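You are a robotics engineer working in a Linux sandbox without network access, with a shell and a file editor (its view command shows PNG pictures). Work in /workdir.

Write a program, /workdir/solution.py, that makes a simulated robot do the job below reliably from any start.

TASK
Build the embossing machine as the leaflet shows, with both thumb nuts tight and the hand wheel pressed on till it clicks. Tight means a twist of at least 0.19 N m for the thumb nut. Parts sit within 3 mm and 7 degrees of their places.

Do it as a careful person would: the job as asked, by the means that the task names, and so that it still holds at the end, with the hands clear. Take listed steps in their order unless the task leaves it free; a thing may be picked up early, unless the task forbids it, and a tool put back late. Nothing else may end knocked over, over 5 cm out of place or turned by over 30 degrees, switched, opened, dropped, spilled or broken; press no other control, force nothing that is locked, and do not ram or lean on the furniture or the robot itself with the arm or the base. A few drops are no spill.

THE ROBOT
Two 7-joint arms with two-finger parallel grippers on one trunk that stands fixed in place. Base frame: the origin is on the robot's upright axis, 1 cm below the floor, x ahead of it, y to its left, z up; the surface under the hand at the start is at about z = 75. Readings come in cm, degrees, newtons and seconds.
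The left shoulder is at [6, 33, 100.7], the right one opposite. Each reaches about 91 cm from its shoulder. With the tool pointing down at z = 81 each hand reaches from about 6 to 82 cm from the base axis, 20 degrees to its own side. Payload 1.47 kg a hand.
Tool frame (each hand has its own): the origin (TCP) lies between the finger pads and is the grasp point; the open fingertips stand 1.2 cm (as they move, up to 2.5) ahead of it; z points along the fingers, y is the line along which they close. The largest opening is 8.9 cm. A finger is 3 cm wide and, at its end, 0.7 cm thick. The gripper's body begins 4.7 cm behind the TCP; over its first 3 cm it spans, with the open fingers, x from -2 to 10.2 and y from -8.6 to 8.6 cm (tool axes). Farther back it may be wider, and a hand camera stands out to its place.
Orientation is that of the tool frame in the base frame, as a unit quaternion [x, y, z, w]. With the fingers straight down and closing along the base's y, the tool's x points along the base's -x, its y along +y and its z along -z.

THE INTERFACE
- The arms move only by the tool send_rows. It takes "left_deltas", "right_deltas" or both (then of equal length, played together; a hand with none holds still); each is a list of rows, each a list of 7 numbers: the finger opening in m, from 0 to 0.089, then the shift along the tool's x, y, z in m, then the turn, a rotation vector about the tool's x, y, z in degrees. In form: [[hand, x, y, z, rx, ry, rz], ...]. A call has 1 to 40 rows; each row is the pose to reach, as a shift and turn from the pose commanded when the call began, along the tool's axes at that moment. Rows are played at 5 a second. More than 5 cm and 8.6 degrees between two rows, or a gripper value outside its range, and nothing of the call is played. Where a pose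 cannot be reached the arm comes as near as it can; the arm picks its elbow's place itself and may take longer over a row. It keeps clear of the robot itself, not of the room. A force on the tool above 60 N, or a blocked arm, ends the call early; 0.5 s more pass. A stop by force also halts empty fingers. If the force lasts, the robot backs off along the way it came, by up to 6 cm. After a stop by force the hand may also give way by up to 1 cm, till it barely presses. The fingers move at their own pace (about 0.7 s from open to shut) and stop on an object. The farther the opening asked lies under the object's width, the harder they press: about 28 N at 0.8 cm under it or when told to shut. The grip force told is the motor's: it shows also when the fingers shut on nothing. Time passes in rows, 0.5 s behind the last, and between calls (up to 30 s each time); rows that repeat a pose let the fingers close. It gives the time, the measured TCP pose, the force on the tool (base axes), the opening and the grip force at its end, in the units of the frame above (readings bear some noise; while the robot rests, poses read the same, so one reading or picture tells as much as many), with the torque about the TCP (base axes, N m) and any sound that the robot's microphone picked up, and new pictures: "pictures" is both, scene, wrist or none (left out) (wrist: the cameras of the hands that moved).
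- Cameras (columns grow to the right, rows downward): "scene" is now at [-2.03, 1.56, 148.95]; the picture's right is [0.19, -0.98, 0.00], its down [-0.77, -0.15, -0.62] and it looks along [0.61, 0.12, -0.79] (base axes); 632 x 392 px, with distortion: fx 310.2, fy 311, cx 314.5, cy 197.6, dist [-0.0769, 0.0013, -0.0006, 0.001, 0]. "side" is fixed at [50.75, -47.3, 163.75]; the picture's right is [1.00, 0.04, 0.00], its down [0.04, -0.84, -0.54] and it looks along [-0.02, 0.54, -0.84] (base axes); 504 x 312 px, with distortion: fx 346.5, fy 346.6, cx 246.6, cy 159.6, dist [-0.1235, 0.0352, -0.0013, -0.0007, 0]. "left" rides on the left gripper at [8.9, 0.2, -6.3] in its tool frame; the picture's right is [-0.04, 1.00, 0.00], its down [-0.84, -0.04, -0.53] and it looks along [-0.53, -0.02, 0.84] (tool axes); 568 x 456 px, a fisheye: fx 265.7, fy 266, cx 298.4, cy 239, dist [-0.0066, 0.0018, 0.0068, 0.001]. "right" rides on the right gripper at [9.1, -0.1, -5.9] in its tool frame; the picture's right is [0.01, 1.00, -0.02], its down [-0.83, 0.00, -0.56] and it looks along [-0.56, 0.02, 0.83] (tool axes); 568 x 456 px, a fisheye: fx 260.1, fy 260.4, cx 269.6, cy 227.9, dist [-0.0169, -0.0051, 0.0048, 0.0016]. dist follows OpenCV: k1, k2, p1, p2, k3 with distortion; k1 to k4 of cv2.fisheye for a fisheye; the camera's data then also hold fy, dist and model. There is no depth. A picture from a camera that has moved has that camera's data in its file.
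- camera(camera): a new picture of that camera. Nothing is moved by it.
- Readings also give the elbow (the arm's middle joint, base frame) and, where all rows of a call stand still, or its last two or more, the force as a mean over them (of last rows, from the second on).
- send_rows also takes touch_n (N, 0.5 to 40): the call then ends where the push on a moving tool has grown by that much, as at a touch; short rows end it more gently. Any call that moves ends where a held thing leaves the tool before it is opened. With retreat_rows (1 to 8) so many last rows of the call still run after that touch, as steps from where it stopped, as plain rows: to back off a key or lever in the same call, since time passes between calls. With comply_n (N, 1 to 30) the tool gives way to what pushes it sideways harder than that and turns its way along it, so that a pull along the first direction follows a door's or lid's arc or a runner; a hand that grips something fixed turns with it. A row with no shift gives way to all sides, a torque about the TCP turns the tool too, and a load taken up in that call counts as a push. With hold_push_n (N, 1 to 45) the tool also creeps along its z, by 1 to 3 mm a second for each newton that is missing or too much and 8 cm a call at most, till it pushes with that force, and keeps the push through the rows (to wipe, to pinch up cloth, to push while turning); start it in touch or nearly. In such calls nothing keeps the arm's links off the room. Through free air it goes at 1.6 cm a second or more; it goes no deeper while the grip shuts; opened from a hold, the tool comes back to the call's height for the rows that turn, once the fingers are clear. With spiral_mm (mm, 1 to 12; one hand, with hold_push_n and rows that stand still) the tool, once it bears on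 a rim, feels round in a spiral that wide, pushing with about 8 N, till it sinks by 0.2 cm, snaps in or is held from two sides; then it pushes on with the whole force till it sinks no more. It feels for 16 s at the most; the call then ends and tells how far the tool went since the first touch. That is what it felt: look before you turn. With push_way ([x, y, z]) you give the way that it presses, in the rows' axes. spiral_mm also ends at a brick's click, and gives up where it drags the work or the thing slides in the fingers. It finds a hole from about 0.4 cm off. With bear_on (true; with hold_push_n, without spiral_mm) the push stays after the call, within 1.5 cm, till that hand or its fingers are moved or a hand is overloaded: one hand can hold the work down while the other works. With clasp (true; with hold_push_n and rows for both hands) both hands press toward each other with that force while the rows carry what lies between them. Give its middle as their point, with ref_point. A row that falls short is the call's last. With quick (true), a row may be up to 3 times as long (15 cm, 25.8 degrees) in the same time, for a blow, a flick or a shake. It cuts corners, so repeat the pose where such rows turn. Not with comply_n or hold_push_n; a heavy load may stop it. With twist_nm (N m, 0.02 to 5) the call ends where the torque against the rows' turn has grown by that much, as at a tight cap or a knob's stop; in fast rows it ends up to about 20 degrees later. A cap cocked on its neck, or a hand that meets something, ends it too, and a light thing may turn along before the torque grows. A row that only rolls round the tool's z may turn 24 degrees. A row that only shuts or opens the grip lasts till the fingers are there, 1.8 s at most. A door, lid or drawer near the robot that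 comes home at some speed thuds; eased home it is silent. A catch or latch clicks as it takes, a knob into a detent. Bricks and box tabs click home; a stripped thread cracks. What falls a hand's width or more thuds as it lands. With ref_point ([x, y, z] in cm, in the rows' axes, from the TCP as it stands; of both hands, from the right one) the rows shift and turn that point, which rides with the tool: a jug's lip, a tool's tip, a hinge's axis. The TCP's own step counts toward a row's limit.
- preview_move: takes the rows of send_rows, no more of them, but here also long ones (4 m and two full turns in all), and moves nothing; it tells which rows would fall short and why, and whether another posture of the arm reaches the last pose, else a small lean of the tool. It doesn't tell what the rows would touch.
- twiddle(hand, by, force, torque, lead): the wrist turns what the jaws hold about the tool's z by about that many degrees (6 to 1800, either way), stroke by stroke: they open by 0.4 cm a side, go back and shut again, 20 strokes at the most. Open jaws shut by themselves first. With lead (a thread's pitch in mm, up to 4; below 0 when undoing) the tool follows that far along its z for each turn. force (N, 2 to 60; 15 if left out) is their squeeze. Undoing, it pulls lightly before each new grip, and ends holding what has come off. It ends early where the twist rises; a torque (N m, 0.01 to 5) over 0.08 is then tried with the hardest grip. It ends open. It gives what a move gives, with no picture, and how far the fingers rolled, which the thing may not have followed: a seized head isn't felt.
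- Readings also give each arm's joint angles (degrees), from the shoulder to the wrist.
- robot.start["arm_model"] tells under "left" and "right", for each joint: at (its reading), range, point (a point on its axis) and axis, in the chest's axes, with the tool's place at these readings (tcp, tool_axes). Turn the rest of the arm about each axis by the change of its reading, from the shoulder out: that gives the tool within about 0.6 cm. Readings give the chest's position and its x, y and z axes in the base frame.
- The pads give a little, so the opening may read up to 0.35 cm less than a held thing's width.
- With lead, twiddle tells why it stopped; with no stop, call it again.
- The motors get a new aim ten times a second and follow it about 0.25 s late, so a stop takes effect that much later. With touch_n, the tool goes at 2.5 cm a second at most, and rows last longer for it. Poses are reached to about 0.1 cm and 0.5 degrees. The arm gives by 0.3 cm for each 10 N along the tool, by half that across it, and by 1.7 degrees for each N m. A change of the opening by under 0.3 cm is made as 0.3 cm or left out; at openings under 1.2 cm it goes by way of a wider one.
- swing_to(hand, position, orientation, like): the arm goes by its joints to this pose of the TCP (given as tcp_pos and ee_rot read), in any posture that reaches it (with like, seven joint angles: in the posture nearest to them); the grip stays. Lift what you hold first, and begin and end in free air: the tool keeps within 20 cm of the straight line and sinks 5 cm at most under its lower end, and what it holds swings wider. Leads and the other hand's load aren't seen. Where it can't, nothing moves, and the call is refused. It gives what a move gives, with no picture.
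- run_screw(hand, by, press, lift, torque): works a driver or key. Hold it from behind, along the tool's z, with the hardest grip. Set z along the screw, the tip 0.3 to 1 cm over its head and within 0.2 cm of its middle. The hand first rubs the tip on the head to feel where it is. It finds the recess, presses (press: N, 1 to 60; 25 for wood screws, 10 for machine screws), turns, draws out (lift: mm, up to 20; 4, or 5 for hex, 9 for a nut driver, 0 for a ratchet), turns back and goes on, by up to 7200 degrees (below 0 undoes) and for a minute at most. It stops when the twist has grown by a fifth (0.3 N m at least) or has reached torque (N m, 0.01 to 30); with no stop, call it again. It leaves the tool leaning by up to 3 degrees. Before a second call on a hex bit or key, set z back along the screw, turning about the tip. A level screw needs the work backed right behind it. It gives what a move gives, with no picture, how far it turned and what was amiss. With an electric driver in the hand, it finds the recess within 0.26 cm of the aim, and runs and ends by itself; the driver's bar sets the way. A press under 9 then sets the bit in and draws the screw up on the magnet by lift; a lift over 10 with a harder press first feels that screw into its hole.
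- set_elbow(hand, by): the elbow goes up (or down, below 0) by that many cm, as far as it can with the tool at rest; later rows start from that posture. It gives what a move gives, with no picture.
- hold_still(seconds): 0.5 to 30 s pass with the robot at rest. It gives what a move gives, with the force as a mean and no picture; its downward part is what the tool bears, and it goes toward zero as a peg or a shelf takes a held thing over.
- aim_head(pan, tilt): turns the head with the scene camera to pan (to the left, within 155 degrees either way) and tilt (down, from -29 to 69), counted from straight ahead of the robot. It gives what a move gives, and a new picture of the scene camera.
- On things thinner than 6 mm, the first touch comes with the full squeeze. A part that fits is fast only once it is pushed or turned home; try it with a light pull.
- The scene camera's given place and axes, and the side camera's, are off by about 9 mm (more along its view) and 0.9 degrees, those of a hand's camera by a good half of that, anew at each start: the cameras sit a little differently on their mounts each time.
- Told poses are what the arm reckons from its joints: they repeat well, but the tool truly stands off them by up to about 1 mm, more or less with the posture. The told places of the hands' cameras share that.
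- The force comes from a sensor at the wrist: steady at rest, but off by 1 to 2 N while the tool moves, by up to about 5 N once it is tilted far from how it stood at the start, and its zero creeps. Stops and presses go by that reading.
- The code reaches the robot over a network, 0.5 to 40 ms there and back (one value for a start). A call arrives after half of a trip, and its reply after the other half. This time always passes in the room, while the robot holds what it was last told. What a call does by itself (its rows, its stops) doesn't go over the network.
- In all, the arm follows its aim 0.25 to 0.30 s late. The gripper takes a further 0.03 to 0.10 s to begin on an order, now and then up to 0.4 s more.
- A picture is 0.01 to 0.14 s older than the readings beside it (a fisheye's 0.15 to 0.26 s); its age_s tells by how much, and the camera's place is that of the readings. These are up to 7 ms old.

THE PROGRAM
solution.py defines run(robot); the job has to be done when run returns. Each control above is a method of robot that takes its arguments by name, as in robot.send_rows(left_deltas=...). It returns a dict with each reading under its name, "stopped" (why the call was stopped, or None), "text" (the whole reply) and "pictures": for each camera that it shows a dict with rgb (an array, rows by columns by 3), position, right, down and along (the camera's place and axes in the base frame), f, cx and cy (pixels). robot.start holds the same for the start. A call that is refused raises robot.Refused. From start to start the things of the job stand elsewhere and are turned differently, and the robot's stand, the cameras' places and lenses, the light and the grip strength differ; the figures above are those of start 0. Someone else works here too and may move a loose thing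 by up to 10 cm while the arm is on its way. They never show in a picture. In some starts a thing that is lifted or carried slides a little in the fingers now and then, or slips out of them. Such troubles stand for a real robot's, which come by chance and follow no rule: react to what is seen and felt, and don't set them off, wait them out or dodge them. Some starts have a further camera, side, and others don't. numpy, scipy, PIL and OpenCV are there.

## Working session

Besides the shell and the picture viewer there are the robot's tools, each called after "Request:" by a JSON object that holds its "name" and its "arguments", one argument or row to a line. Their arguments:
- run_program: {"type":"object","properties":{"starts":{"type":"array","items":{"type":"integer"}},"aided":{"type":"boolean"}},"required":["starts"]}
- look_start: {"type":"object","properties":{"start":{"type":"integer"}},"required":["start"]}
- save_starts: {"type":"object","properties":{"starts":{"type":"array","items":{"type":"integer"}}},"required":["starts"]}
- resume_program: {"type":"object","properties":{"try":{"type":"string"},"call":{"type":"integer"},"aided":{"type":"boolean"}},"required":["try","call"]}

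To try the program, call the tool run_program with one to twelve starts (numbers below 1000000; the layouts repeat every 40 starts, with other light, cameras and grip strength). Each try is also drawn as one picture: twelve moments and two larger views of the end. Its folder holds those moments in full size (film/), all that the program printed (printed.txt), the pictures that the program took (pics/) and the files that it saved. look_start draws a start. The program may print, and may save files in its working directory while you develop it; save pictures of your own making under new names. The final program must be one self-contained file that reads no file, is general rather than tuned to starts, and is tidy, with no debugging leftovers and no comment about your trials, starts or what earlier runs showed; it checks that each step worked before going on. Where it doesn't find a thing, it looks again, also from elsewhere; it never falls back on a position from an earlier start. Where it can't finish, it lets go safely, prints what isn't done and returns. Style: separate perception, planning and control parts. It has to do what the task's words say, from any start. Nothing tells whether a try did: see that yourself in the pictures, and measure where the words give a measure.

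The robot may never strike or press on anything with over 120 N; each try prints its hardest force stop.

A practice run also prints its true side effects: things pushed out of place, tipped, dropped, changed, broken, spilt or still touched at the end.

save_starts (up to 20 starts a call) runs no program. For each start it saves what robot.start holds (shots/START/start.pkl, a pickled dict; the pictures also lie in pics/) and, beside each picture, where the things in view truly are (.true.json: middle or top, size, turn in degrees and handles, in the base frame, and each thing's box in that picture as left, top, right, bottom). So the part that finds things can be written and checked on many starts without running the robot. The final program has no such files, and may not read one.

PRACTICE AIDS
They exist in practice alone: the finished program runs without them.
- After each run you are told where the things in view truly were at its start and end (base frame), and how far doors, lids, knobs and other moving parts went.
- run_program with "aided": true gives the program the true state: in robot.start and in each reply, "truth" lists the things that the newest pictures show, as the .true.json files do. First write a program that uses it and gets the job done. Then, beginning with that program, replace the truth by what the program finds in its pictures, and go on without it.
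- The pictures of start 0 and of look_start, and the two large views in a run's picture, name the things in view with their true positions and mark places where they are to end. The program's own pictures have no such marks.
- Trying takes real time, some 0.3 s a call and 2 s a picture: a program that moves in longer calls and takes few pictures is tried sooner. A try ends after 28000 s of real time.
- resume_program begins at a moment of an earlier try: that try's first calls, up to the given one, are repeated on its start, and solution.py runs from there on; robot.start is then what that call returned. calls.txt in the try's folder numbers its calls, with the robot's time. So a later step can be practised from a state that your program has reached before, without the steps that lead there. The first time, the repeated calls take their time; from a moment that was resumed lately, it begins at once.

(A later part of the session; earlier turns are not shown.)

```bash
cd /workdir && ls -la . src dev runs && wc -l src/*.py && cat src/a_geometry.py src/b_shapes.py
```

```text
.:
total 76
drwxr-xr-x  8 agent agent  4096 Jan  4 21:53 .
drwxr-xr-x 22 root  root   4096 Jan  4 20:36 ..
drwxr-xr-x  2 agent agent  4096 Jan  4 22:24 dev
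drwxr-xr-x  2 agent agent  4096 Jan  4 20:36 pics
drwxr-xr-x 24 agent agent  4096 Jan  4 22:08 runs
drwxr-xr-x 42 agent agent  4096 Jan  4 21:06 shots
-rw-r--r--  1 agent agent 41241 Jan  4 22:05 solution.py
drwxr-xr-x  2 agent agent  4096 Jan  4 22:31 src
drwxr-xr-x  3 agent agent  4096 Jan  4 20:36 start0

dev:
total 2572
drwxr-xr-x 2 agent agent    4096 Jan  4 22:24 .
drwxr-xr-x 8 agent agent    4096 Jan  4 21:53 ..
-rw-r--r-- 1 agent agent    1907 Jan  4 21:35 ba.py
-rw-r--r-- 1 agent agent    3718 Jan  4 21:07 base.py
-rw-r--r-- 1 agent agent     293 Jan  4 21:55 cal2.pkl
-rw-r--r-- 1 agent agent   10042 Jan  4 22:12 cal3.pkl
-rw-r--r-- 1 agent agent    8410 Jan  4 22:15 cal4.pkl
-rw-r--r-- 1 agent agent    7392 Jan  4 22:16 cal5.pkl
-rw-r--r-- 1 agent agent     293 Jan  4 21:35 cal_006_start20.pkl
-rw-r--r-- 1 agent agent    4380 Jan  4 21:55 dims.py
-rw-r--r-- 1 agent agent    1226 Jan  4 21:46 ex1.py
-rw-r--r-- 1 agent agent    2293 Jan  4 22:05 ex2.py
-rw-r--r-- 1 agent agent    1513 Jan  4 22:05 fake.py
-rw-r--r-- 1 agent agent    1991 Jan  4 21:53 fit1.py
-rw-r--r-- 1 agent agent    1129 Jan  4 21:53 fit2.py
-rw-r--r-- 1 agent agent    3289 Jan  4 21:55 fit3.py
-rw-r--r-- 1 agent agent     864 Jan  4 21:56 fit4.py
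-rwxr-xr-x 1 agent agent     260 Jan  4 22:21 go.sh
-rw-r--r-- 1 agent agent    1982 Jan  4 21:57 log.py
-rw-r--r-- 1 agent agent 1256900 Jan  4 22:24 m.png
-rw-r--r-- 1 agent agent 1216869 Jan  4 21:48 m2.png
-rw-r--r-- 1 agent agent     634 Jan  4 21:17 mont.py
-rw-r--r-- 1 agent agent    1073 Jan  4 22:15 param.py
-rw-r--r-- 1 agent agent     390 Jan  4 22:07 show.py
-rw-r--r-- 1 agent agent     676 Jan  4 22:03 t1.py
-rw-r--r-- 1 agent agent     256 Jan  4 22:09 t2.py
-rw-r--r-- 1 agent agent     967 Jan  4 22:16 t3.py
-rw-r--r-- 1 agent agent    3575 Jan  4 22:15 t4.py
-rw-r--r-- 1 agent agent    1095 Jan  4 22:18 t5.py
-rw-r--r-- 1 agent agent    1324 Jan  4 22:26 t6.py
-rw-r--r-- 1 agent agent    1154 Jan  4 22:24 t7.py
-rw-r--r-- 1 agent agent     661 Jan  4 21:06 tab.py
-rw-r--r-- 1 agent agent    1834 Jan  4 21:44 util.py
-rw-r--r-- 1 agent agent    3007 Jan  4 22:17 viz.py

runs:
total 96
drwxr-xr-x 24 agent agent 4096 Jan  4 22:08 .
drwxr-xr-x  8 agent agent 4096 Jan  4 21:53 ..
drwxr-xr-x  3 agent agent 4096 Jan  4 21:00 002_start1
drwxr-xr-x  4 agent agent 4096 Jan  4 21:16 004_start0
drwxr-xr-x  4 agent agent 4096 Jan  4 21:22 005_start5
drwxr-xr-x  4 agent agent 4096 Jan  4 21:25 006_start20
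drwxr-xr-x  4 agent agent 4096 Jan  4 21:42 007_start20
drwxr-xr-x  4 agent agent 4096 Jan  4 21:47 008_start20
drwxr-xr-x  4 agent agent 4096 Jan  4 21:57 009_start1
drwxr-xr-x  4 agent agent 4096 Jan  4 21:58 009_start15
drwxr-xr-x  4 agent agent 4096 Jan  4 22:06 010_start1
drwxr-xr-x  4 agent agent 4096 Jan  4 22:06 010_start15
drwxr-xr-x  4 agent agent 4096 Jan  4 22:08 011_start0
drwxr-xr-x  4 agent agent 4096 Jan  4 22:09 011_start10
drwxr-xr-x  4 agent agent 4096 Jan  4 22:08 011_start11
drwxr-xr-x  4 agent agent 4096 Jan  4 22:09 011_start12
drwxr-xr-x  4 agent agent 4096 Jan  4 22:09 011_start13
drwxr-xr-x  4 agent agent 4096 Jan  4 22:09 011_start14
drwxr-xr-x  4 agent agent 4096 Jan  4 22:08 011_start17
drwxr-xr-x  4 agent agent 4096 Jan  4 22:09 011_start2
drwxr-xr-x  4 agent agent 4096 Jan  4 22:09 011_start3
drwxr-xr-x  4 agent agent 4096 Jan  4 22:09 011_start4
drwxr-xr-x  4 agent agent 4096 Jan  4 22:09 011_start5
drwxr-xr-x  4 agent agent 4096 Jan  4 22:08 011_start7

src:
total 88
drwxr-xr-x 2 agent agent  4096 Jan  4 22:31 .
drwxr-xr-x 8 agent agent  4096 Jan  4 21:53 ..
-rw-r--r-- 1 agent agent  7701 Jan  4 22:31 a_geometry.py
-rw-r--r-- 1 agent agent  6623 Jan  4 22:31 b_shapes.py
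-rw-r--r-- 1 agent agent 13973 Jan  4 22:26 c_vision.py
-rw-r--r-- 1 agent agent 10899 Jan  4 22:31 d_finding.py
-rw-r--r-- 1 agent agent  8841 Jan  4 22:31 e_reach.py
-rw-r--r-- 1 agent agent 14034 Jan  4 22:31 f_plans.py
-rw-r--r-- 1 agent agent  4302 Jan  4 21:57 g_arm.py
  195 src/a_geometry.py
  130 src/b_shapes.py
  266 src/c_vision.py
  218 src/d_finding.py
  169 src/e_reach.py
  240 src/f_plans.py
  108 src/g_arm.py
 1326 total
"""Builds the embossing machine from its kit, in the order of the leaflet.

Lengths are in cm, angles in degrees, poses are 4 x 4 matrices in the base frame.
The machine's own axes: x along the rollers from the gears to the hand wheel, y along the feed, z up.
"""
import itertools
from collections import namedtuple
from functools import lru_cache

import cv2
import numpy as np
from scipy import ndimage
from scipy.spatial import ConvexHull, KDTree
from scipy.spatial.transform import Rotation

# =====================================================================================================
# Geometry: poses, solids and the shapes of the kit
# =====================================================================================================

inv = np.linalg.inv
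norm = np.linalg.norm


def shift(x=0.0, y=0.0, z=0.0):
    pose = np.eye(4)
    pose[:3, 3] = x, y, z
    return pose


def turn(axis, degrees):
    i, j = {"x": (1, 2), "y": (2, 0), "z": (0, 1)}[axis]
    c, s = np.cos(np.radians(degrees)), np.sin(np.radians(degrees))
    pose = np.eye(4)
    pose[i, i], pose[i, j], pose[j, i], pose[j, j] = c, -s, s, c
    return pose


def from_step(step):
    """The pose of a shift and a rotation vector."""
    pose = shift(*step[:3])
    pose[:3, :3] = cv2.Rodrigues(np.radians(np.asarray(step[3:6], float)))[0]
    return pose


def to_step(pose):
    return np.r_[pose[:3, 3], Rotation.from_matrix(pose[:3, :3]).as_rotvec(degrees=True)]


def gap(a, b):
    """Distance and angle between two poses."""
    step = to_step(inv(a) @ b)
    return norm(step[:3]), norm(step[3:])


def between(a, b, share):
    return a @ from_step(share * to_step(inv(a) @ b))


def carry(pose, points):
    return np.asarray(points, float) @ pose[:3, :3].T + pose[:3, 3]


def heading(pose):
    return np.degrees(np.arctan2(pose[1, 0], pose[0, 0]))


def tilt(pose):
    """The angle of the pose's z from the vertical, up or down."""
    return np.degrees(np.arccos(min(abs(pose[2, 2]), 1.0)))


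def wrap(degrees, period=360.0):
    return (degrees + period / 2) % period - period / 2


def unit(vectors):
    return vectors / (norm(vectors, axis=-1, keepdims=True) + 1e-12)


def box(xs, ys, zs):
    return np.array(list(itertools.product(xs, ys, zs)), float)


def lathe(axis, profile, centre=(0.0, 0.0), sides=24):
    """Corners of a convex solid of revolution; the profile lists (place along the axis, radius)."""
    angles = 2 * np.pi * np.arange(sides) / sides
    rings = np.array([(h, centre[0] + r * np.cos(a), centre[1] + r * np.sin(a)) for h, r in profile for a in angles])
    return rings if axis == "x" else rings[:, [1, 2, 0]]


class Shape:
    """A union of convex solids, with points along its edges for matching against pictures."""

    def __init__(self, solids, spacing, holes=()):
        self.solids, self.holes = solids, holes
        self.corners = np.vstack(solids)
        self.low, self.high = self.corners.min(0), self.corners.max(0)
        self.middle, self.radius = (self.low + self.high) / 2, norm(self.high - self.low) / 2
        hulls = [ConvexHull(corners) for corners in solids]
        faces = [np.unique(hull.equations.round(6), axis=0) for hull in hulls]
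        self.faces = np.vstack(faces).astype(np.float32)
        self.first_face = np.cumsum([0] + [len(f) for f in faces[:-1]])
        edges = np.vstack([self._edge_points(hull, spacing) for hull in hulls])
        edges = np.vstack([edges[self._is_crease(edges)]] + [self._rim_points(*hole) for hole in holes])
        self.points, self.tangents, self.side_a, self.side_b = edges.transpose(1, 0, 2)
        self.sharp = (self.side_a * self.side_b).sum(1) < np.cos(np.radians(40))
        self.watched = np.ones(len(self.points), bool)
        surface = np.vstack([self.corners, self.points])
        self.probes = surface[np.unique(np.floor(surface / 0.45), axis=0, return_index=True)[1]]

    @staticmethod
    def _edge_points(hull, spacing):
        rows = []
        for face, (corners, neighbours) in enumerate(zip(hull.simplices, hull.neighbors)):
            for k, other in enumerate(neighbours):
                side_a, side_b = hull.equations[face, :3], hull.equations[other, :3]
                if other > face and side_a @ side_b < 0.9999:
                    a, b = hull.points[np.delete(corners, k)]
                    count = max(1, round(norm(b - a) / spacing))
                    rows += [(a + (b - a) * (i + 0.5) / count, unit(b - a), side_a, side_b) for i in range(count)]
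        return np.array(rows)

    def _is_crease(self, edges):
        """False for edges that are buried, or that are only the seam of two solids in a flat face."""
        points, tangents, side = edges[:, 0], edges[:, 1], edges[:, 2]
        across = np.cross(tangents, side)
        filled = sum(self.distance(points + 0.02 * (np.cos(a) * side + np.sin(a) * across)) < 1e-4
                     for a in np.radians([-95, -85, 0, 85, 95, 180]))
        return (filled < 3) | (filled == 4) | (filled == 5)

    @staticmethod
    def _rim_points(centre, radius):
        up = np.array([0.0, 0.0, 1.0])
        spokes = [np.array([np.cos(a), np.sin(a), 0.0]) for a in np.arange(16) * np.pi / 8]
        return np.array([(centre + radius * spoke, np.cross(up, spoke), up, up - spoke) for spoke in spokes]) \
            / np.array([1, 1, 1, np.sqrt(2)])[:, None]

    def distance(self, points):
        """How far points lie outside the shape at least; below zero inside."""
        heights = points.astype(np.float32) @ self.faces[:, :3].T + self.faces[:, 3]
        return np.maximum.reduceat(heights, self.first_face, axis=1).min(1)

    def blocks(self, points, eye):
        """Whether the shape lies between each point and the eye."""
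        near = points.astype(np.float32) @ self.faces[:, :3].T + self.faces[:, 3]
        far = self.faces[:, :3] @ eye.astype(np.float32) + self.faces[:, 3]
        with np.errstate(divide="ignore", invalid="ignore"):
            crossing = near / (near - far)
        enter = np.maximum.reduceat(np.where(near > 0, np.where(far > 0, 2, crossing), 0), self.first_face, axis=1)
        leave = np.minimum.reduceat(np.where((near <= 0) & (far > 0), crossing, 1), self.first_face, axis=1)
        return (enter < leave).any(1)

    def edges_seen(self, eye):
        """Indices of the edge points that show from the eye."""
        toward = eye - self.points
        front_a, front_b = (toward * self.side_a).sum(1) > 0, (toward * self.side_b).sum(1) > 0
        index = np.flatnonzero(self.watched & np.where(self.sharp, front_a | front_b, front_a ^ front_b))
        lifted = self.points[index] + 0.03 * unit(toward[index]) + 0.003 * (self.side_a + self.side_b)[index]
        return index[~self.blocks(lifted, eye)]


class Body:
    """A shape at a place in the room."""

    def __init__(self, kind, pose, scale=1.0, shape=None):
        self.kind, self.pose, self.scale = kind, pose, scale
        self.shape = shape or kit_shape(kind)

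    def at(self, pose):
        return Body(self.kind, pose, self.scale, self.shape)

    @property
    def placement(self):
        return self.pose @ np.diag([self.scale] * 3 + [1.0])

    @property
    def middle(self):
        return carry(self.placement, self.shape.middle)

    @property
    def radius(self):
        return self.scale * self.shape.radius

    @property
    def probes(self):
        return carry(self.placement, self.shape.probes)

    def distance(self, points):
        return self.scale * self.shape.distance(carry(inv(self.placement), points))

    def blocks(self, points, eye):
        back = inv(self.placement)
        return self.shape.blocks(carry(back, points), carry(back, eye))


# The kit's measures at scale 1. The scale itself is measured in the pictures.
DECK, UPRIGHT_IN, UPRIGHT_OUT, SLOT_FOOT, UPRIGHT_TOP, STUD_TOP = 1.62, 5.0, 5.8, 3.95, 10.0, 11.8
STUD = np.array([5.4, 1.7])
POCKET_Y = 5.4
BOARD = 0.6
JOURNAL, BLOCK_HEIGHT, BRIDGE_PLATE, NUT_HEIGHT = 1.0, 1.95, 0.55, 1.5
LONG_SHAFT_END, SHORT_SHAFT_END, HUB_END = 8.2, 6.75, -2.25
BLOCK_SEAT, FLANGE_FACE = 5.125, -0.175
ROLLER_BOARD_KINDS = ("long roller", "short roller", "bridge")
COLOURS = {"frame": "purple", "wheel": "purple", "block": "brass", "nut": "dark", "roller board": "dark",
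           "fittings board": "dark", "bridge": "white", "platform": "white"}


def frame_solids():
    solids = [box((-7.15, 7.15), (-8.66, 8.66), (0.0, DECK))]
    prong = ((0.55, SLOT_FOOT), (2.6, SLOT_FOOT), (2.6, UPRIGHT_TOP), (0.75, UPRIGHT_TOP), (0.55, UPRIGHT_TOP - 0.42))
    for a in (-1, 1):
        upright, rim = (a * UPRIGHT_IN, a * UPRIGHT_OUT), (DECK, DECK + 0.55)
        solids.append(box(upright, (-2.6, 2.6), (DECK, SLOT_FOOT)))
        solids.append(lathe("z", ((UPRIGHT_TOP, 0.3), (STUD_TOP - 0.2, 0.3), (STUD_TOP, 0.12)), a * STUD, 12))
        for b in (-1, 1):
            solids.append(np.array([(x, b * y, z) for x in upright for y, z in prong]))
            solids.append(box((b * 4.08, b * 4.38), a * POCKET_Y + np.array([-2.58, 2.58]), rim))
            solids.append(box((-4.38, 4.38), a * POCKET_Y + b * np.array([2.58, 2.88]), rim))
    return solids


def roller_solids(shaft_end):
    pieces = ((-4.39, 4.39, 1.3, 32), (-6.75, shaft_end, 0.5, 16), (-6.62, -5.92, 1.6, 20), (6.04, 6.62, 0.7, 20))
    return [lathe("x", ((a, radius), (b, radius)), sides=sides) for a, b, radius, sides in pieces]


def wheel_solids():
    return [lathe("x", ((HUB_END, 1.0), (-0.5, 1.0))),
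            lathe("x", ((-0.5, 2.4), (-0.3, 2.6), (0.5, 2.6), (0.7, 2.4)), sides=36),
            lathe("x", ((0.7, 0.47), (2.23, 0.47)), (0.0, -1.82), 12)]


def roller_board_solids():
    cradles = [box((x - 0.4, x + 0.4), (y + side * 1.2, y + side * 1.8), (BOARD, 2.2))
               for x in (-3.4, 3.4) for y in (-7.55, -0.9) for side in (-1, 1)]
    rails = [box((x - 0.4, x + 0.4), (4.1, 9.1), (BOARD, 1.4)) for x in (-3.0, 3.0)]
    return [box((-9.0, 9.0), (-11.0, 11.0), (0.05, BOARD))] + cradles + rails


def fittings_board_solids():
    pegs = [lathe("z", ((BOARD, 0.24), (1.4, 0.24)), (x, -4.0), 12) for x in (2.5, 7.5)]
    return [box((-10.5, 10.5), (-11.0, 11.0), (0.05, BOARD)), box((-8.6, -7.85), (-4.5, -2.5), (BOARD, 5.2))] + pegs


@lru_cache(None)
def kit_shape(kind):
    if kind == "bridge":
        solids = [box((-6.6, 6.6), (-2.7, 2.7), (0, BRIDGE_PLATE)), box((-2.73, 2.73), (-0.62, 0.62), (BRIDGE_PLATE, 2.38))]
        return Shape(solids, 0.25, [(np.r_[a * STUD, BRIDGE_PLATE], 0.35) for a in (-1, 1)])
    if kind == "nut":
        return Shape([lathe("z", ((0, 1.35), (NUT_HEIGHT, 1.35)), sides=10)], 0.15, [(np.r_[0, 0, NUT_HEIGHT], 0.33)])
    if kind == "shaft end":
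        shape = Shape([lathe("x", ((SHORT_SHAFT_END, 0.5), (LONG_SHAFT_END, 0.5)), sides=16)], 0.1)
        shape.sharp[:] = False
        shape.watched = shape.points[:, 0] > SHORT_SHAFT_END + 0.3
        return shape
    solids, spacing = {
        "frame": (frame_solids(), 0.3),
        "long roller": (roller_solids(LONG_SHAFT_END), 0.25),
        "short roller": (roller_solids(SHORT_SHAFT_END), 0.25),
        "block": ([box((-0.675, -0.18), (-0.89, 0.89), (0.05, 1.9)), box((-0.18, 0.675), (-0.48, 0.48), (0.05, 1.9))], 0.1),
        "platform": ([box((-3.99, 3.99), (-2.48, 2.48), (3.62, 3.97))]
                     + [box((a * 3.49, a * 3.99), (-2.48, 2.48), (0.05, 3.62)) for a in (-1, 1)], 0.25),
        "wheel": (wheel_solids(), 0.25),
        "roller board": (roller_board_solids(), 0.5),
        "fittings board": (fittings_board_solids(), 0.5),
        "leaflet": ([np.vstack([box((-21, 21), (-9.65, -9.0), (0,)), box((-21, 21), (3.6, 4.2), (26.4,))])], 1.0),
    }[kind]
    return Shape(solids, spacing)


def symmetries(kind, scale):
    """The turns after which a part looks the same."""
    if kind == "block":
        return [np.eye(4), shift(z=BLOCK_HEIGHT * scale) @ turn("x", 180)]
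    if kind == "nut":
        return [over @ turn("z", yaw) for over in (np.eye(4), shift(z=NUT_HEIGHT * scale) @ turn("x", 180))
                for yaw in range(0, 360, 36)]
    if kind.endswith("roller"):
        return [turn("x", roll) for roll in range(-30, 31, 15)]
    return [np.eye(4)] if kind == "wheel" else [np.eye(4), turn("z", 180)]


def finger_tip(opening):
    """How far the fingertips stand ahead of the TCP; they swing on links 5.5 cm long."""
    return np.sqrt(5.5 ** 2 - (opening / 2 - 0.9) ** 2) - 3.0


@lru_cache(None)
def pads_shape(opening):
    """The outline of the fingers' ends."""
    tip, solids = finger_tip(opening), []
    for side in (-1, 1):
        inner, outer, rib = side * (opening / 2 + np.array([0.02, 0.7, 1.35]))
        solids.append(np.vstack([box((-1.45, 1.45), (inner,), (tip - 3.9, tip - 0.07)),
                                 box((-1.62, 1.62), (outer,), (tip - 3.9, tip - 0.18))]))
        solids.append(box((-0.87, 0.87), ((inner + outer) / 2, rib), (tip - 3.9, tip - 1.15)))
    shape = Shape(solids, 0.12)
    shape.sharp[:] = False
    shape.watched = shape.points[:, 2] > tip - 3.2
    return shape


@lru_cache(None)
def hand_shape(opening, with_camera=True):
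    """Fingers, links, housing, wrist, camera and bracket, in the tool's axes."""
    tip = finger_tip(opening)
    solids = [np.vstack([box((-2.2, 2.2), (-5.0, 5.0), (-4.7,)), box((-3.7, 3.7), (-4.4, 4.4), (-15.0,))]),
              lathe("z", ((-15.0, 4.5), (-30.0, 5.5)), sides=8)]
    if with_camera:
        solids.append(carry(shift(9.65, 0, -7.3) @ turn("y", -33), box((-1.35, 1.35), (-1.4, 1.4), (-1.35, 1.35))))
        solids.append(np.vstack([box((8.6,), (-0.6, 0.6), (-9.2, -8.0)), box((3.0,), (-0.6, 0.6), (-12.9, -11.5))]))
    for side in (-1, 1):
        def outward(*offsets):
            return side * (opening / 2 + np.array(offsets))
        solids.append(box((-1.52, 1.52), outward(0.0, 0.75), (tip - 4.0, tip)))
        solids.append(box((-0.9, 0.9), outward(0.3, 1.38), (tip - 4.0, tip - 1.05)))
        solids.append(np.vstack([box((-1.55, 1.55), outward(0.45, 1.5), (tip - 3.8,)),
                                 box((-1.55, 1.55), (side * 1.4, side * 2.6), (-7.3,))]))
        solids.append(np.vstack([box((-0.8, 0.8), outward(0.6, 1.4), (tip - 3.8,)),
                                 box((-0.8, 0.8), outward(1.0, 4.6), (tip - 6.4, tip - 7.6))]))
    return Shape(solids, 0.5)
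```

```bash
cd /workdir && cat src/c_vision.py
```

```text
# =====================================================================================================
# Perception: pictures, and the matching of shapes against them
# =====================================================================================================

class View:
    """One picture, with its lens and its camera's place."""

    def __init__(self, picture, tool=None, opening=None, mount_error=None):
        self.rgb = np.asarray(picture["rgb"], np.float32)
        self.focal = np.array([picture["f"], picture.get("fy", picture["f"])])
        self.centre = np.array([picture["cx"], picture["cy"]])
        self.fisheye = picture.get("model") == "fisheye"
        self.lens = np.asarray(picture.get("dist", np.zeros(5)), float)
        self.told = shift(*picture["position"])
        axes = np.array([picture["right"], picture["down"], picture["along"]], float).T
        self.told[:3, :3] = Rotation.from_matrix(axes).as_matrix()
        self.tool = tool
        self.hand = None if tool is None else Body("hand", tool, shape=hand_shape(round(opening, 1), False))
        self.pads = None if tool is None else Body("pads", tool, shape=pads_shape(round(opening, 2)))
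        self.correct(np.eye(4) if mount_error is None else mount_error)
        self.smooth = cv2.GaussianBlur(self.rgb, (0, 0), 0.6)
        self.usable = self._usable_pixels()
        self._edge_maps = {}

    def correct(self, mount_error):
        self.mount_error, self.pose = mount_error, self.told @ mount_error
        self.eye = self.pose[:3, 3]

    def _usable_pixels(self):
        """All but the margin, and the black corners of a fisheye's picture."""
        usable = np.zeros(self.rgb.shape[:2], bool)
        usable[4:-4, 4:-4] = True
        if self.fisheye:
            rows, columns = np.indices(usable.shape)
            radius = np.hypot(columns - self.centre[0], rows - self.centre[1])
            usable &= radius < np.percentile(radius[self.smooth.max(2) > 30], 99.8) - 6
        return usable

    def _bend(self, angle):
        k1, k2, k3, k4 = self.lens[:4].tolist()
        square = angle * angle
        return angle * (1 + square * (k1 + square * (k2 + square * (k3 + square * k4))))

    def pixels_of_local(self, local):
        if self.fisheye:
            aside = np.hypot(local[..., 0], local[..., 1]) + 1e-12
            flat = local[..., :2] * (self._bend(np.arctan2(aside, local[..., 2])) / aside)[..., None]
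        else:
            x, y = np.moveaxis(local[..., :2] / np.maximum(local[..., 2:], 1e-3), -1, 0)
            k1, k2, p1, p2, k3 = self.lens
            r2 = np.minimum(x * x + y * y, 3.0)
            radial = 1 + r2 * (k1 + r2 * (k2 + r2 * k3))
            flat = np.stack([x * radial + 2 * p1 * x * y + p2 * (r2 + 2 * x * x),
                             y * radial + 2 * p2 * x * y + p1 * (r2 + 2 * y * y)], -1)
        return flat * self.focal + self.centre

    def pixels(self, points):
        return self.pixels_of_local((points - self.eye) @ self.pose[:3, :3])

    def rays(self, pixels):
        flat = (np.asarray(pixels, float) - self.centre) / self.focal
        if self.fisheye:
            bent = norm(flat, axis=-1, keepdims=True) + 1e-12
            angle = bent
            for _ in range(8):
                angle = angle + bent - self._bend(angle)
            local = np.concatenate([flat * np.sin(angle) / bent, np.cos(angle)], -1)
        else:
            flat = cv2.undistortPoints(flat.reshape(-1, 1, 2), np.eye(3), self.lens).reshape(flat.shape)
            local = unit(np.concatenate([flat, np.ones_like(flat[..., :1])], -1))
        return local @ self.pose[:3, :3].T

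    def on_level(self, pixels, height):
        rays = self.rays(pixels)
        return self.eye + rays * (height - self.eye[2]) / np.minimum(rays[..., 2:], -1e-3)

    def cells(self, pixels):
        """Row and column indices of pixel places, held within the picture."""
        rows, columns = self.usable.shape
        return (np.clip(pixels[..., 1] + 0.5, 0, rows - 1).astype(int),
                np.clip(pixels[..., 0] + 0.5, 0, columns - 1).astype(int))

    def colours(self, pixels):
        grid = pixels.astype(np.float32).reshape(len(pixels), -1, 2)
        return cv2.remap(self.smooth, grid, None, cv2.INTER_CUBIC).reshape(pixels.shape[:-1] + (3,))

    def tint(self, pixels, colour):
        """How strongly the pixels have that colour, on a logarithmic scale."""
        red, green, blue = np.log(self.smooth[self.cells(pixels)] + 10).T
        return {"purple": 3 * (0.65 * blue + 0.35 * red - green), "brass": (red + green) / 2 - blue,
                "white": np.minimum(2.5 * blue - 1.5 * red, 4 * green - 3 * blue), "dark": -np.maximum(green, blue)}[colour]

    def screens(self, others=()):
        return list(others) + ([self.hand] if self.hand else [])

    def shows(self, points, screens=()):
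        """Whether points lie in the picture, and behind none of the screens."""
        seen = self.usable[self.cells(self.pixels(points))]
        for screen in screens:
            toward = unit(points - self.eye)
            passing = norm(np.cross(toward, screen.middle - self.eye), axis=1) < screen.radius
            index = np.flatnonzero(seen & passing)
            if len(index):
                seen[index] = ~screen.blocks(points[index] - 0.15 * toward[index], self.eye)
        return seen

    def outline(self, body, screens=()):
        """Indices, pixels and pixel normals of the body's edge points that this view shows."""
        placement = body.placement
        index = body.shape.edges_seen(carry(inv(placement), self.eye))
        screens = screens if body.kind == "pads" else self.screens(screens)
        index = index[self.shows(carry(placement, body.shape.points[index]), screens)]
        pixels = self.pixels(carry(placement, body.shape.points[index]))
        ahead = self.pixels(carry(placement, body.shape.points[index] + 0.01 * body.shape.tangents[index]))
        return index, pixels, unit(ahead - pixels)[:, ::-1] * (1, -1)

    def edge_maps(self, spread):
        """Edge strength, up to 100, for eight directions, spread over so many pixels; a crossing edge counts against."""
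        if spread not in self._edge_maps:
            soft = cv2.GaussianBlur(self.rgb, (0, 0), 1.0)
            dx, dy = (cv2.Sobel(soft, cv2.CV_32F, a, 1 - a, scale=0.125) for a in (1, 0))
            double = np.stack([(dx * dx - dy * dy).sum(2), 2 * (dx * dy).sum(2)], -1)
            energy = norm(double, axis=2)
            floor = (1.2 + 0.025 * soft.mean(2)) ** 2 + 0.7 * cv2.GaussianBlur(energy, (0, 0), 1.5)
            double *= (self.usable / (energy + floor))[..., None]
            maps = []
            for angle in np.arange(8) * np.pi / 4:
                strength = np.clip(1.5 * double @ np.float32([np.cos(angle), np.sin(angle)]), 0, 1) ** 2
                wide = cv2.dilate(cv2.blur(strength, (2, 2)), np.ones((2 * spread - 1,) * 2, np.uint8))
                maps.append(cv2.GaussianBlur(wide, (0, 0), 0.5 * spread))
            self._edge_maps[spread] = (100 * np.stack(maps) - 40 * np.roll(maps, 4, axis=0)).astype(np.int8)
        return self._edge_maps[spread]

    def nearest_edges(self, pixels, normals, reach):
        """For each pixel, how far along its normal a like-directed edge lies, and how clear that is (0 to 1)."""
        steps = np.arange(-reach - 1, reach + 1.01, 0.5)
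        along = normals[:, ::-1] * (1, -1)
        patch = self.colours(pixels[:, None, None] + steps[:, None, None] * normals[:, None, None]
                             + np.array([-1.5, 0, 1.5])[:, None] * along[:, None, None])
        profile = patch.mean(2)
        slope = norm(profile[:, 2:] - profile[:, :-2], axis=2)
        skew = norm(patch[:, 2:-2, 2] - patch[:, 2:-2, 0], axis=2) / 3
        before, peak, after = slope[:, :-2], slope[:, 1:-1], slope[:, 2:]
        floor = 1.5 + 0.02 * profile[:, 2:-2].mean(2)
        merit = np.sqrt(peak / floor) * np.exp(-0.9 * (steps[2:-2] / reach) ** 2)
        merit *= (peak >= before) & (peak > after) & (peak > floor) & (skew < 0.6 * peak)
        best = np.arange(len(pixels)), merit.argmax(1)
        fraction = 0.5 * (before - after)[best] / np.minimum((before - 2 * peak + after)[best], -1e-6)
        clearness = np.clip((peak / floor)[best] / 3, 0, 1) * (merit[best] > 0)
        return steps[2:-2][best[1]] + 0.5 * np.clip(fraction, -1, 1), clearness


def edge_equations(sightings, values, free, reach, screens):
    """For all edge points: how they move with the free parameters, how far off they lie, and how clear that is."""
    nudged = [sightings(values + 1e-3 * np.eye(len(values))[k]) for k in free]
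    slopes, misses, weights = [np.zeros((0, len(free)))], [[]], [[]]
    for n, (view, body) in enumerate(sightings(values)):
        index, pixels, normals = view.outline(body, screens)
        if len(index):
            miss, clearness = view.nearest_edges(pixels, normals, reach)
            moved = np.array([carry(other[n][1].placement, other[n][1].shape.points[index]) for other in nudged])
            slopes.append(((view.pixels(moved) - pixels) * normals).sum(2).T / 1e-3)
            misses.append(miss)
            weights.append(clearness)
    return np.vstack(slopes), np.concatenate(misses), np.concatenate(weights)


def fit_edges(sightings, spreads, reaches, screens=(), first_guess=0.0):
    """Finds the parameters under which modelled edges lie best on the edges in the pictures.

    sightings(parameters) lists (view, body). The parameters are expected within their spreads of zero.
    Returns them, with the share of the edge points that found their edge.
    """
    spreads = np.asarray(spreads, float)
    free = np.flatnonzero(spreads)
    values, support = np.zeros(len(spreads)) + first_guess, 0.0
    for reach in reaches:
        slopes, misses, weights = edge_equations(sightings, values, free, reach, screens)
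        stiffness, change = 2 / spreads[free] ** 2, np.zeros(len(free))
        for tolerance in np.maximum(0.6, reach * np.array([0.6, 0.4, 0.3, 0.2, 0.2])):
            trust = weights / (1 + ((misses - slopes @ change) / tolerance) ** 2) ** 2
            change = np.linalg.solve(slopes.T * trust @ slopes + np.diag(stiffness),
                                     slopes.T * trust @ misses - stiffness * values[free])
        values[free] += change
        support = weights[abs(misses - slopes @ change) < 1.0].sum() / max(len(misses), 20)
    return values, support


def refine(body, views, spreads, reaches=(5, 3, 2, 2), screens=(), axes=np.eye(3)):
    """The body moved onto its edges in the views, and the share of its edges found.

    The spreads tell how far it may shift along the axes and turn about them, round its middle.
    """
    pivot = shift(*body.middle)
    pivot[:3, :3] = axes
    local = inv(pivot) @ body.pose

    def moved(step):
        return body.at(pivot @ from_step(step) @ local)

    step, support = fit_edges(lambda step: list(itertools.product(views, [moved(step)])), spreads, reaches, screens)
    return moved(step), support


def contrast(body, views, screens=()):
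    """How clearly, up to 1, the body's colour ends at its outline."""
    if body.kind not in COLOURS:
        return 1.0
    steps = []
    for view in views:
        _, pixels, normals = view.outline(body, screens)
        if len(pixels):
            sides = [pixels + 2.2 * normals, pixels - 2.2 * normals]
            hits = [body.blocks(view.eye + 300 * view.rays(side), view.eye).astype(int) for side in sides]
            step = (hits[0] - hits[1]) * np.subtract(*(view.tint(side, COLOURS[body.kind]) for side in sides))
            steps += np.clip(step[hits[0] != hits[1]] / 0.25, -1, 1).tolist()
    return max(sum(steps), 0.0) / max(len(steps), 15)


def hole_contrast(nut, views):
    """How clearly, up to 1, a nut's hole is darker than its top."""
    points = carry(nut.placement, lathe("z", ((NUT_HEIGHT, 0.1), (NUT_HEIGHT, 0.75)), sides=8))
    tints = [view.tint(view.pixels(points), "dark") for view in views if view.shows(points, view.screens()).all()]
    return np.mean([np.clip((tint[:8].mean() - np.sort(tint[8:])[-2]) / 0.2, 0, 1) for tint in tints] or [0.0])


def match_scores(sightings, shifts, pitch, screens=()):
    """How well the edges of bodies match their views, for shifts that lie a pitch apart in the bodies' axes."""
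    scores, count = np.zeros(len(shifts)), 0
    for view, body in sightings:
        index, _, normals = view.outline(body, screens)
        if len(index) < 8:
            continue
        keep = np.unique(np.linspace(0, len(index) - 1, 70).astype(int))
        spread = int(np.clip(round(0.6 * pitch * view.focal[0] / norm(body.middle - view.eye)), 1, 6))
        directions = np.round(np.arctan2(normals[keep, 1], normals[keep, 0]) * 8 / np.pi).astype(int) % 8
        seen_from = inv(view.pose) @ body.pose
        local = carry(seen_from, body.scale * body.shape.points[index[keep]]).astype(np.float32)
        cells = view.cells(view.pixels_of_local(local + (shifts @ seen_from[:3, :3].T).astype(np.float32)[:, None]))
        scores += view.edge_maps(spread)[(directions, *cells)].sum(1) / 100
        count += len(keep)
    return scores / max(count, 30)


def sweep(bodies, views, shifts, pitch, screens=()):
    """Each of the bodies at the shift where it matches best, with its score, the best first."""
    found = []
    for body in bodies:
        scores = match_scores([(view, body) for view in views], shifts @ body.pose[:3, :3], pitch, screens)
        found.append((body.at(shift(*shifts[scores.argmax()]) @ body.pose), scores.max()))
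    return ranked(found)


def ranked(fits):
    return sorted(fits, key=lambda fit: -fit[1])


def best_few(fits, count=3):
    return [body for body, _ in ranked(fits)[:count]]


def grid(extent, pitch, heights=(0.0,)):
    line = pitch * np.arange(-round(extent / pitch), round(extent / pitch) + 1)
    return box(line, line, heights)
```

```bash
cd /workdir && cat src/d_finding.py
```

```text
MOUNT_SPREADS = [0.4, 0.4, 0.8, 0.25, 0.25, 0.25]
SHAKE_SPREADS = [0.02, 0.02, 0.02, 0.05, 0.05, 0.05]
LEVEL = [2, 2, 0, 0, 0, 10]
FREE = [1, 1, 1, 8, 8, 8]


def mount_from_pads(views):
    """A first estimate of how far a hand's camera sits off its told place, from where it shows the finger pads."""
    shifts = grid(1.5, 0.125, np.arange(-2.2, 2.3, 0.2))
    scores = match_scores([(view, view.pads) for view in views],
                          shifts @ (inv(views[0].tool) @ views[0].pose)[:3, :3].T, 0.18)
    return views[0].mount_error @ shift(*-shifts[(scores - 0.02 * norm(shifts, axis=1)).argmax()])


def calibrate(frame, views_by_hand):
    """Fits the frame, its scale and the mounts of the hands' cameras together, and corrects the views."""
    listed = [(hand, view) for hand, views in enumerate(views_by_hand) for view in views]

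    def split(values):
        steps = [from_step(step) for step in values[1:].reshape(-1, 6)]
        return Body("frame", frame.pose @ steps[0], frame.scale + values[0]), steps[1:], steps[-len(listed):]

    def sightings(values):
        body, mounts, shakes = split(values)
        pairs = []
        for (hand, view), shake in zip(listed, shakes):
            lens, told = view.pose @ inv(mounts[hand]), inv(view.told)
            pairs += [(view, body.at(lens @ shake @ told @ body.pose)), (view, view.pads.at(lens @ told @ view.tool))]
        return pairs

    spreads = [0.1, 2, 2, 2, 0, 0, 9] + MOUNT_SPREADS * len(views_by_hand) + SHAKE_SPREADS * len(listed)
    guess = np.concatenate([np.zeros(7), *(to_step(views[0].mount_error) for views in views_by_hand), np.zeros(6 * len(listed))])
    values, support = fit_edges(sightings, spreads, (12, 9, 6, 4, 3, 2, 2), first_guess=guess)
    frame, mounts, _ = split(values)
    for hand, view in listed:
        view.correct(mounts[hand])
    return frame, support


def colour_spots(views, colour, size, centre, extent, count, screens=()):
    """The places on the level of the centre where a patch of that colour and size stands out most."""
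    places = centre + grid(extent, size / 5)
    side = round(np.sqrt(len(places)))
    total, seen_by = np.zeros((side, side)), np.zeros((side, side))
    for view in views:
        shown = view.shows(places, view.screens(screens)).reshape(side, side).astype(float)
        tint = view.tint(view.pixels(places), colour).reshape(side, side)
        tint = shown * (tint - (np.median(tint[shown > 0]) if shown.any() else 0))
        inner, outer = (ndimage.gaussian_filter(tint, sigma) / (ndimage.gaussian_filter(shown, sigma) + 1e-3)
                        for sigma in (1.3, 4.0))
        total += shown * (inner - 0.6 * outer)
        seen_by += shown
    value = total / (seen_by + 0.3)
    peaks = np.flatnonzero((value == ndimage.maximum_filter(value, 7)) & (value > 0.05))
    return places[peaks[np.argsort(-value.ravel()[peaks])[:count]]]


def spun(kind, place, scale, yaws, rest=np.eye(4)):
    return [Body(kind, shift(*place) @ turn("z", yaw) @ rest, scale) for yaw in yaws]


def merit_of(body, support, views, screens):
    """How surely, up to 1, the views show the body there: by its edges, its colour, and how much of it is in sight."""
    shares = sorted(len(view.outline(body, screens)[0]) / max(len(body.shape.edges_seen(carry(inv(body.placement), view.eye))), 1)
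                    for view in views)
    in_sight = min(1.0, np.mean(shares[-2:]) / 0.75)
    return support * in_sight * (hole_contrast(body, views) if body.kind == "nut" else np.sqrt(contrast(body, views, screens)))


def best_fit(bodies, views, spreads, reaches=(5, 3, 2, 2), screens=()):
    """The best of some guesses after each was moved onto its edges, and how well it matches (up to 1)."""
    fits = [refine(body, views, spreads, reaches, screens) for body in bodies]
    return max(((body, merit_of(body, support, views, screens)) for body, support in fits),
               key=lambda fit: fit[1], default=(None, 0.0))


def find_frame_roughly(view, level):
    """The frame as the scene camera shows it, and how well it matches."""
    guesses = []
    for spot in colour_spots([view], "purple", 14, np.array([65, 0, level + DECK]), 45, 3):
        guesses += best_few(sweep(spun("frame", spot - (0, 0, DECK), 1.0, range(-180, 0, 10)), [view], grid(5, 0.5), 0.7))
    return best_fit(guesses, [view], LEVEL)


def find_boards(view, frame):
    """The two dark boards on which the kit is laid out, and how well the poorer one matches."""
    fits = {"roller board": [], "fittings board": []}
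    for spot in colour_spots([view], "dark", 16, frame.pose[:3, 3], 42, 6):
        for kind, found in fits.items():
            guesses = sweep(spun(kind, spot, frame.scale, range(-180, 0, 6)), [view], grid(7, 0.5), 0.7, [frame])
            found.append(best_fit(best_few(guesses), [view], LEVEL, screens=[frame]))
    pairs = [(a, b) for a, b in itertools.product(*fits.values()) if gap(a[0].pose, b[0].pose)[0] > 17]
    a, b = max(pairs, key=lambda pair: pair[0][1] + pair[1][1], default=[(None, 0.0)] * 2)
    return [a[0], b[0]], min(a[1], b[1])


def find_leaflet(view, frame):
    """The leaflet, which stands behind the kit, and how well it matches."""
    guesses = spun("leaflet", frame.pose[:3, 3] + (30, 0, 0), 1.0, range(-135, -44, 4))
    return best_fit(best_few(sweep(guesses, [view], grid(24, 1.0), 1.4), 5), [view], LEVEL, screens=[frame])


def find_table_edge(view, things):
    """A point on the table's front edge, and the direction into the table."""
    corners = np.vstack([carry(thing.placement, thing.shape.solids[0]) for thing in things])
    middle, best = np.r_[corners[:, :2].mean(0), corners[:, 2].min()], (0, None, None)
    for yaw in range(-16, 17):
        inward, along = turn("z", yaw)[:3, :2].T
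        depths = ((corners - middle) @ inward).min() + np.arange(1.0, -22, -0.25)
        points = middle + depths[:, None, None] * inward + np.arange(-40, 40, 2.0)[:, None] * along
        colours = np.log(np.maximum(view.colours(view.pixels(points)), 0) + 10)
        steps = np.percentile(norm(colours[4:] - colours[:-4], axis=2), 35, axis=1)
        first = np.argmax(steps > 0.5 * steps.max())
        first += steps[first:first + 5].argmax()
        if steps[first] > best[0]:
            best = steps[first], middle + depths[first + 2] * inward, inward
    return best[1:]


def refit_board(board, views, screens):
    guesses = spun(board.kind, board.pose[:3, 3], board.scale, heading(board.pose) + np.arange(0, 360, 90))
    guesses = best_few(sweep(guesses, views, grid(3, 0.3), 0.5, screens), 4)
    return best_fit(guesses, views, LEVEL, (8, 5, 3, 2), screens)[0]


# How parts are looked for: the size and height of the patch of colour that they show (none, where their colour
# tells too little), how far they may lie from its middle, the pitch of the search, the step and the period of
# their yaw, and the heights of their origin over the ground.
SEARCHES = {
    "platform": ((5.5, 3.7), 3.0, 0.35, 9, 180, (0,)),
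    "bridge": ((7.0, 1.3), 5.4, 0.45, 6, 180, (0.1, 0.8, 1.5)),
    "wheel": ((4.0, 3.9), 2.1, 0.3, 12, 360, (2.6, 3.25)),
    "block": ((1.7, 1.1), 0.9, 0.15, 18, 360, (0,)),
    "nut": (None, 2.4, 0.2, 36, 36, (0,)),
    "short roller": (None, 3.0, 0.5, 8, 360, (1.5, 2.1)),
}
TIPPED = {
    "block": [shift(z=0.675) @ turn("y", -90) @ shift(z=-BLOCK_HEIGHT / 2)],
}


def search_kind(kind):
    """Both rollers are looked for by what they have in common."""
    return "short roller" if kind == "long roller" else kind


def settle(guesses, views, screens):
    """The best fit of a resting part. It is taken to lie askew only where that matches clearly better."""
    reaches = (6, 4, 3, 2, 2) if guesses[0].radius > 3 else (3, 2, 2)
    level, askew = (best_fit(guesses, views, spreads, reaches, screens) for spreads in (LEVEL, FREE))
    return askew if askew[1] > level[1] + (0.03 if guesses[0].radius > 3 else 0.1) else level


def overlap(a, b):
    """Whether two bodies claim the same room."""
    return a.kind == b.kind and norm(a.middle - b.middle) < 0.5 * a.radius or (b.distance(a.probes) < -0.1).mean() > 0.15


def find_parts(kind, count, views, centre, extent, world):
    """The best matches of a part round a place on the table, apart from the others, with their merits."""
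    patch, stray, pitch, step, period, heights = SEARCHES[kind]
    scale, others, centre = world.scale, world.things(), np.r_[centre[:2], world.table]
    if patch:
        above = (0, 0, BOARD + patch[1])
        spots = colour_spots(views, COLOURS[kind], patch[0], centre + above, extent, 2 * count + 3, others) - above
    else:
        spots = centre + grid(max(extent - stray, 0), 2 * stray)
    candidates = []
    for spot in spots:
        shifts, fits = grid(stray, pitch, scale * np.array(heights)), []
        shifts[:, 2] += world.ground(spot + shifts) - world.table
        for rest in [np.eye(4)] + TIPPED.get(kind, []):
            guesses = spun(kind, spot, scale, range(0, period, step), shift(*(scale - 1) * rest[:3, 3]) @ rest)
            fits += sweep(guesses, views, shifts, 1.3 * pitch, others if stray < 1 else ())[:3]
        candidates.append((best_few(fits, 4), ranked(fits)[0][1]))
    found = []
    for body, merit in ranked(settle(guesses, views, others) for guesses in best_few(candidates, 2 * count + 3)):
        if not any(overlap(body, other) for other in others + [other for other, _ in found]):
            found.append((body, merit))
    return found


def shaft_end_merit(roller, views, screens):
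    """How clearly a roller shows the longer shaft that takes the hand wheel."""
    return refine(Body("shaft end", roller.pose, roller.scale), views, [0.01, 0.01, 0, 0, 0, 0], (2,), screens)[1]


class World:
    """What is known of the table and of the things on it."""

    def __init__(self, frame, leaflet):
        self.frame, self.leaflet = frame, leaflet
        self.table = frame.pose[2, 3]
        self.boards, self.edge = [], None
        self.loose, self.built = [], {}

    @property
    def scale(self):
        return self.frame.scale

    @property
    def fitted(self):
        return [part.at(self.frame.pose @ part.pose) for part in self.built.values()]

    def things(self, but=None):
        return [thing for thing in [self.frame, self.leaflet] + self.fitted + self.boards + self.loose if thing is not but]

    def ground(self, places):
        """The height of the table, board or deck under each place."""
        low = places * (1, 1, 0) + (0, 0, self.table + BOARD / 2)
        slabs = [(board, BOARD) for board in self.boards] + [(self.frame, DECK)]
        return self.table + self.scale * np.max([height * (slab.distance(low) < 0) for slab, height in slabs], axis=0)

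    def inside_edge(self, points):
        """How far points lie behind the table's front edge."""
        return (points - self.edge[0]) @ self.edge[1]
```

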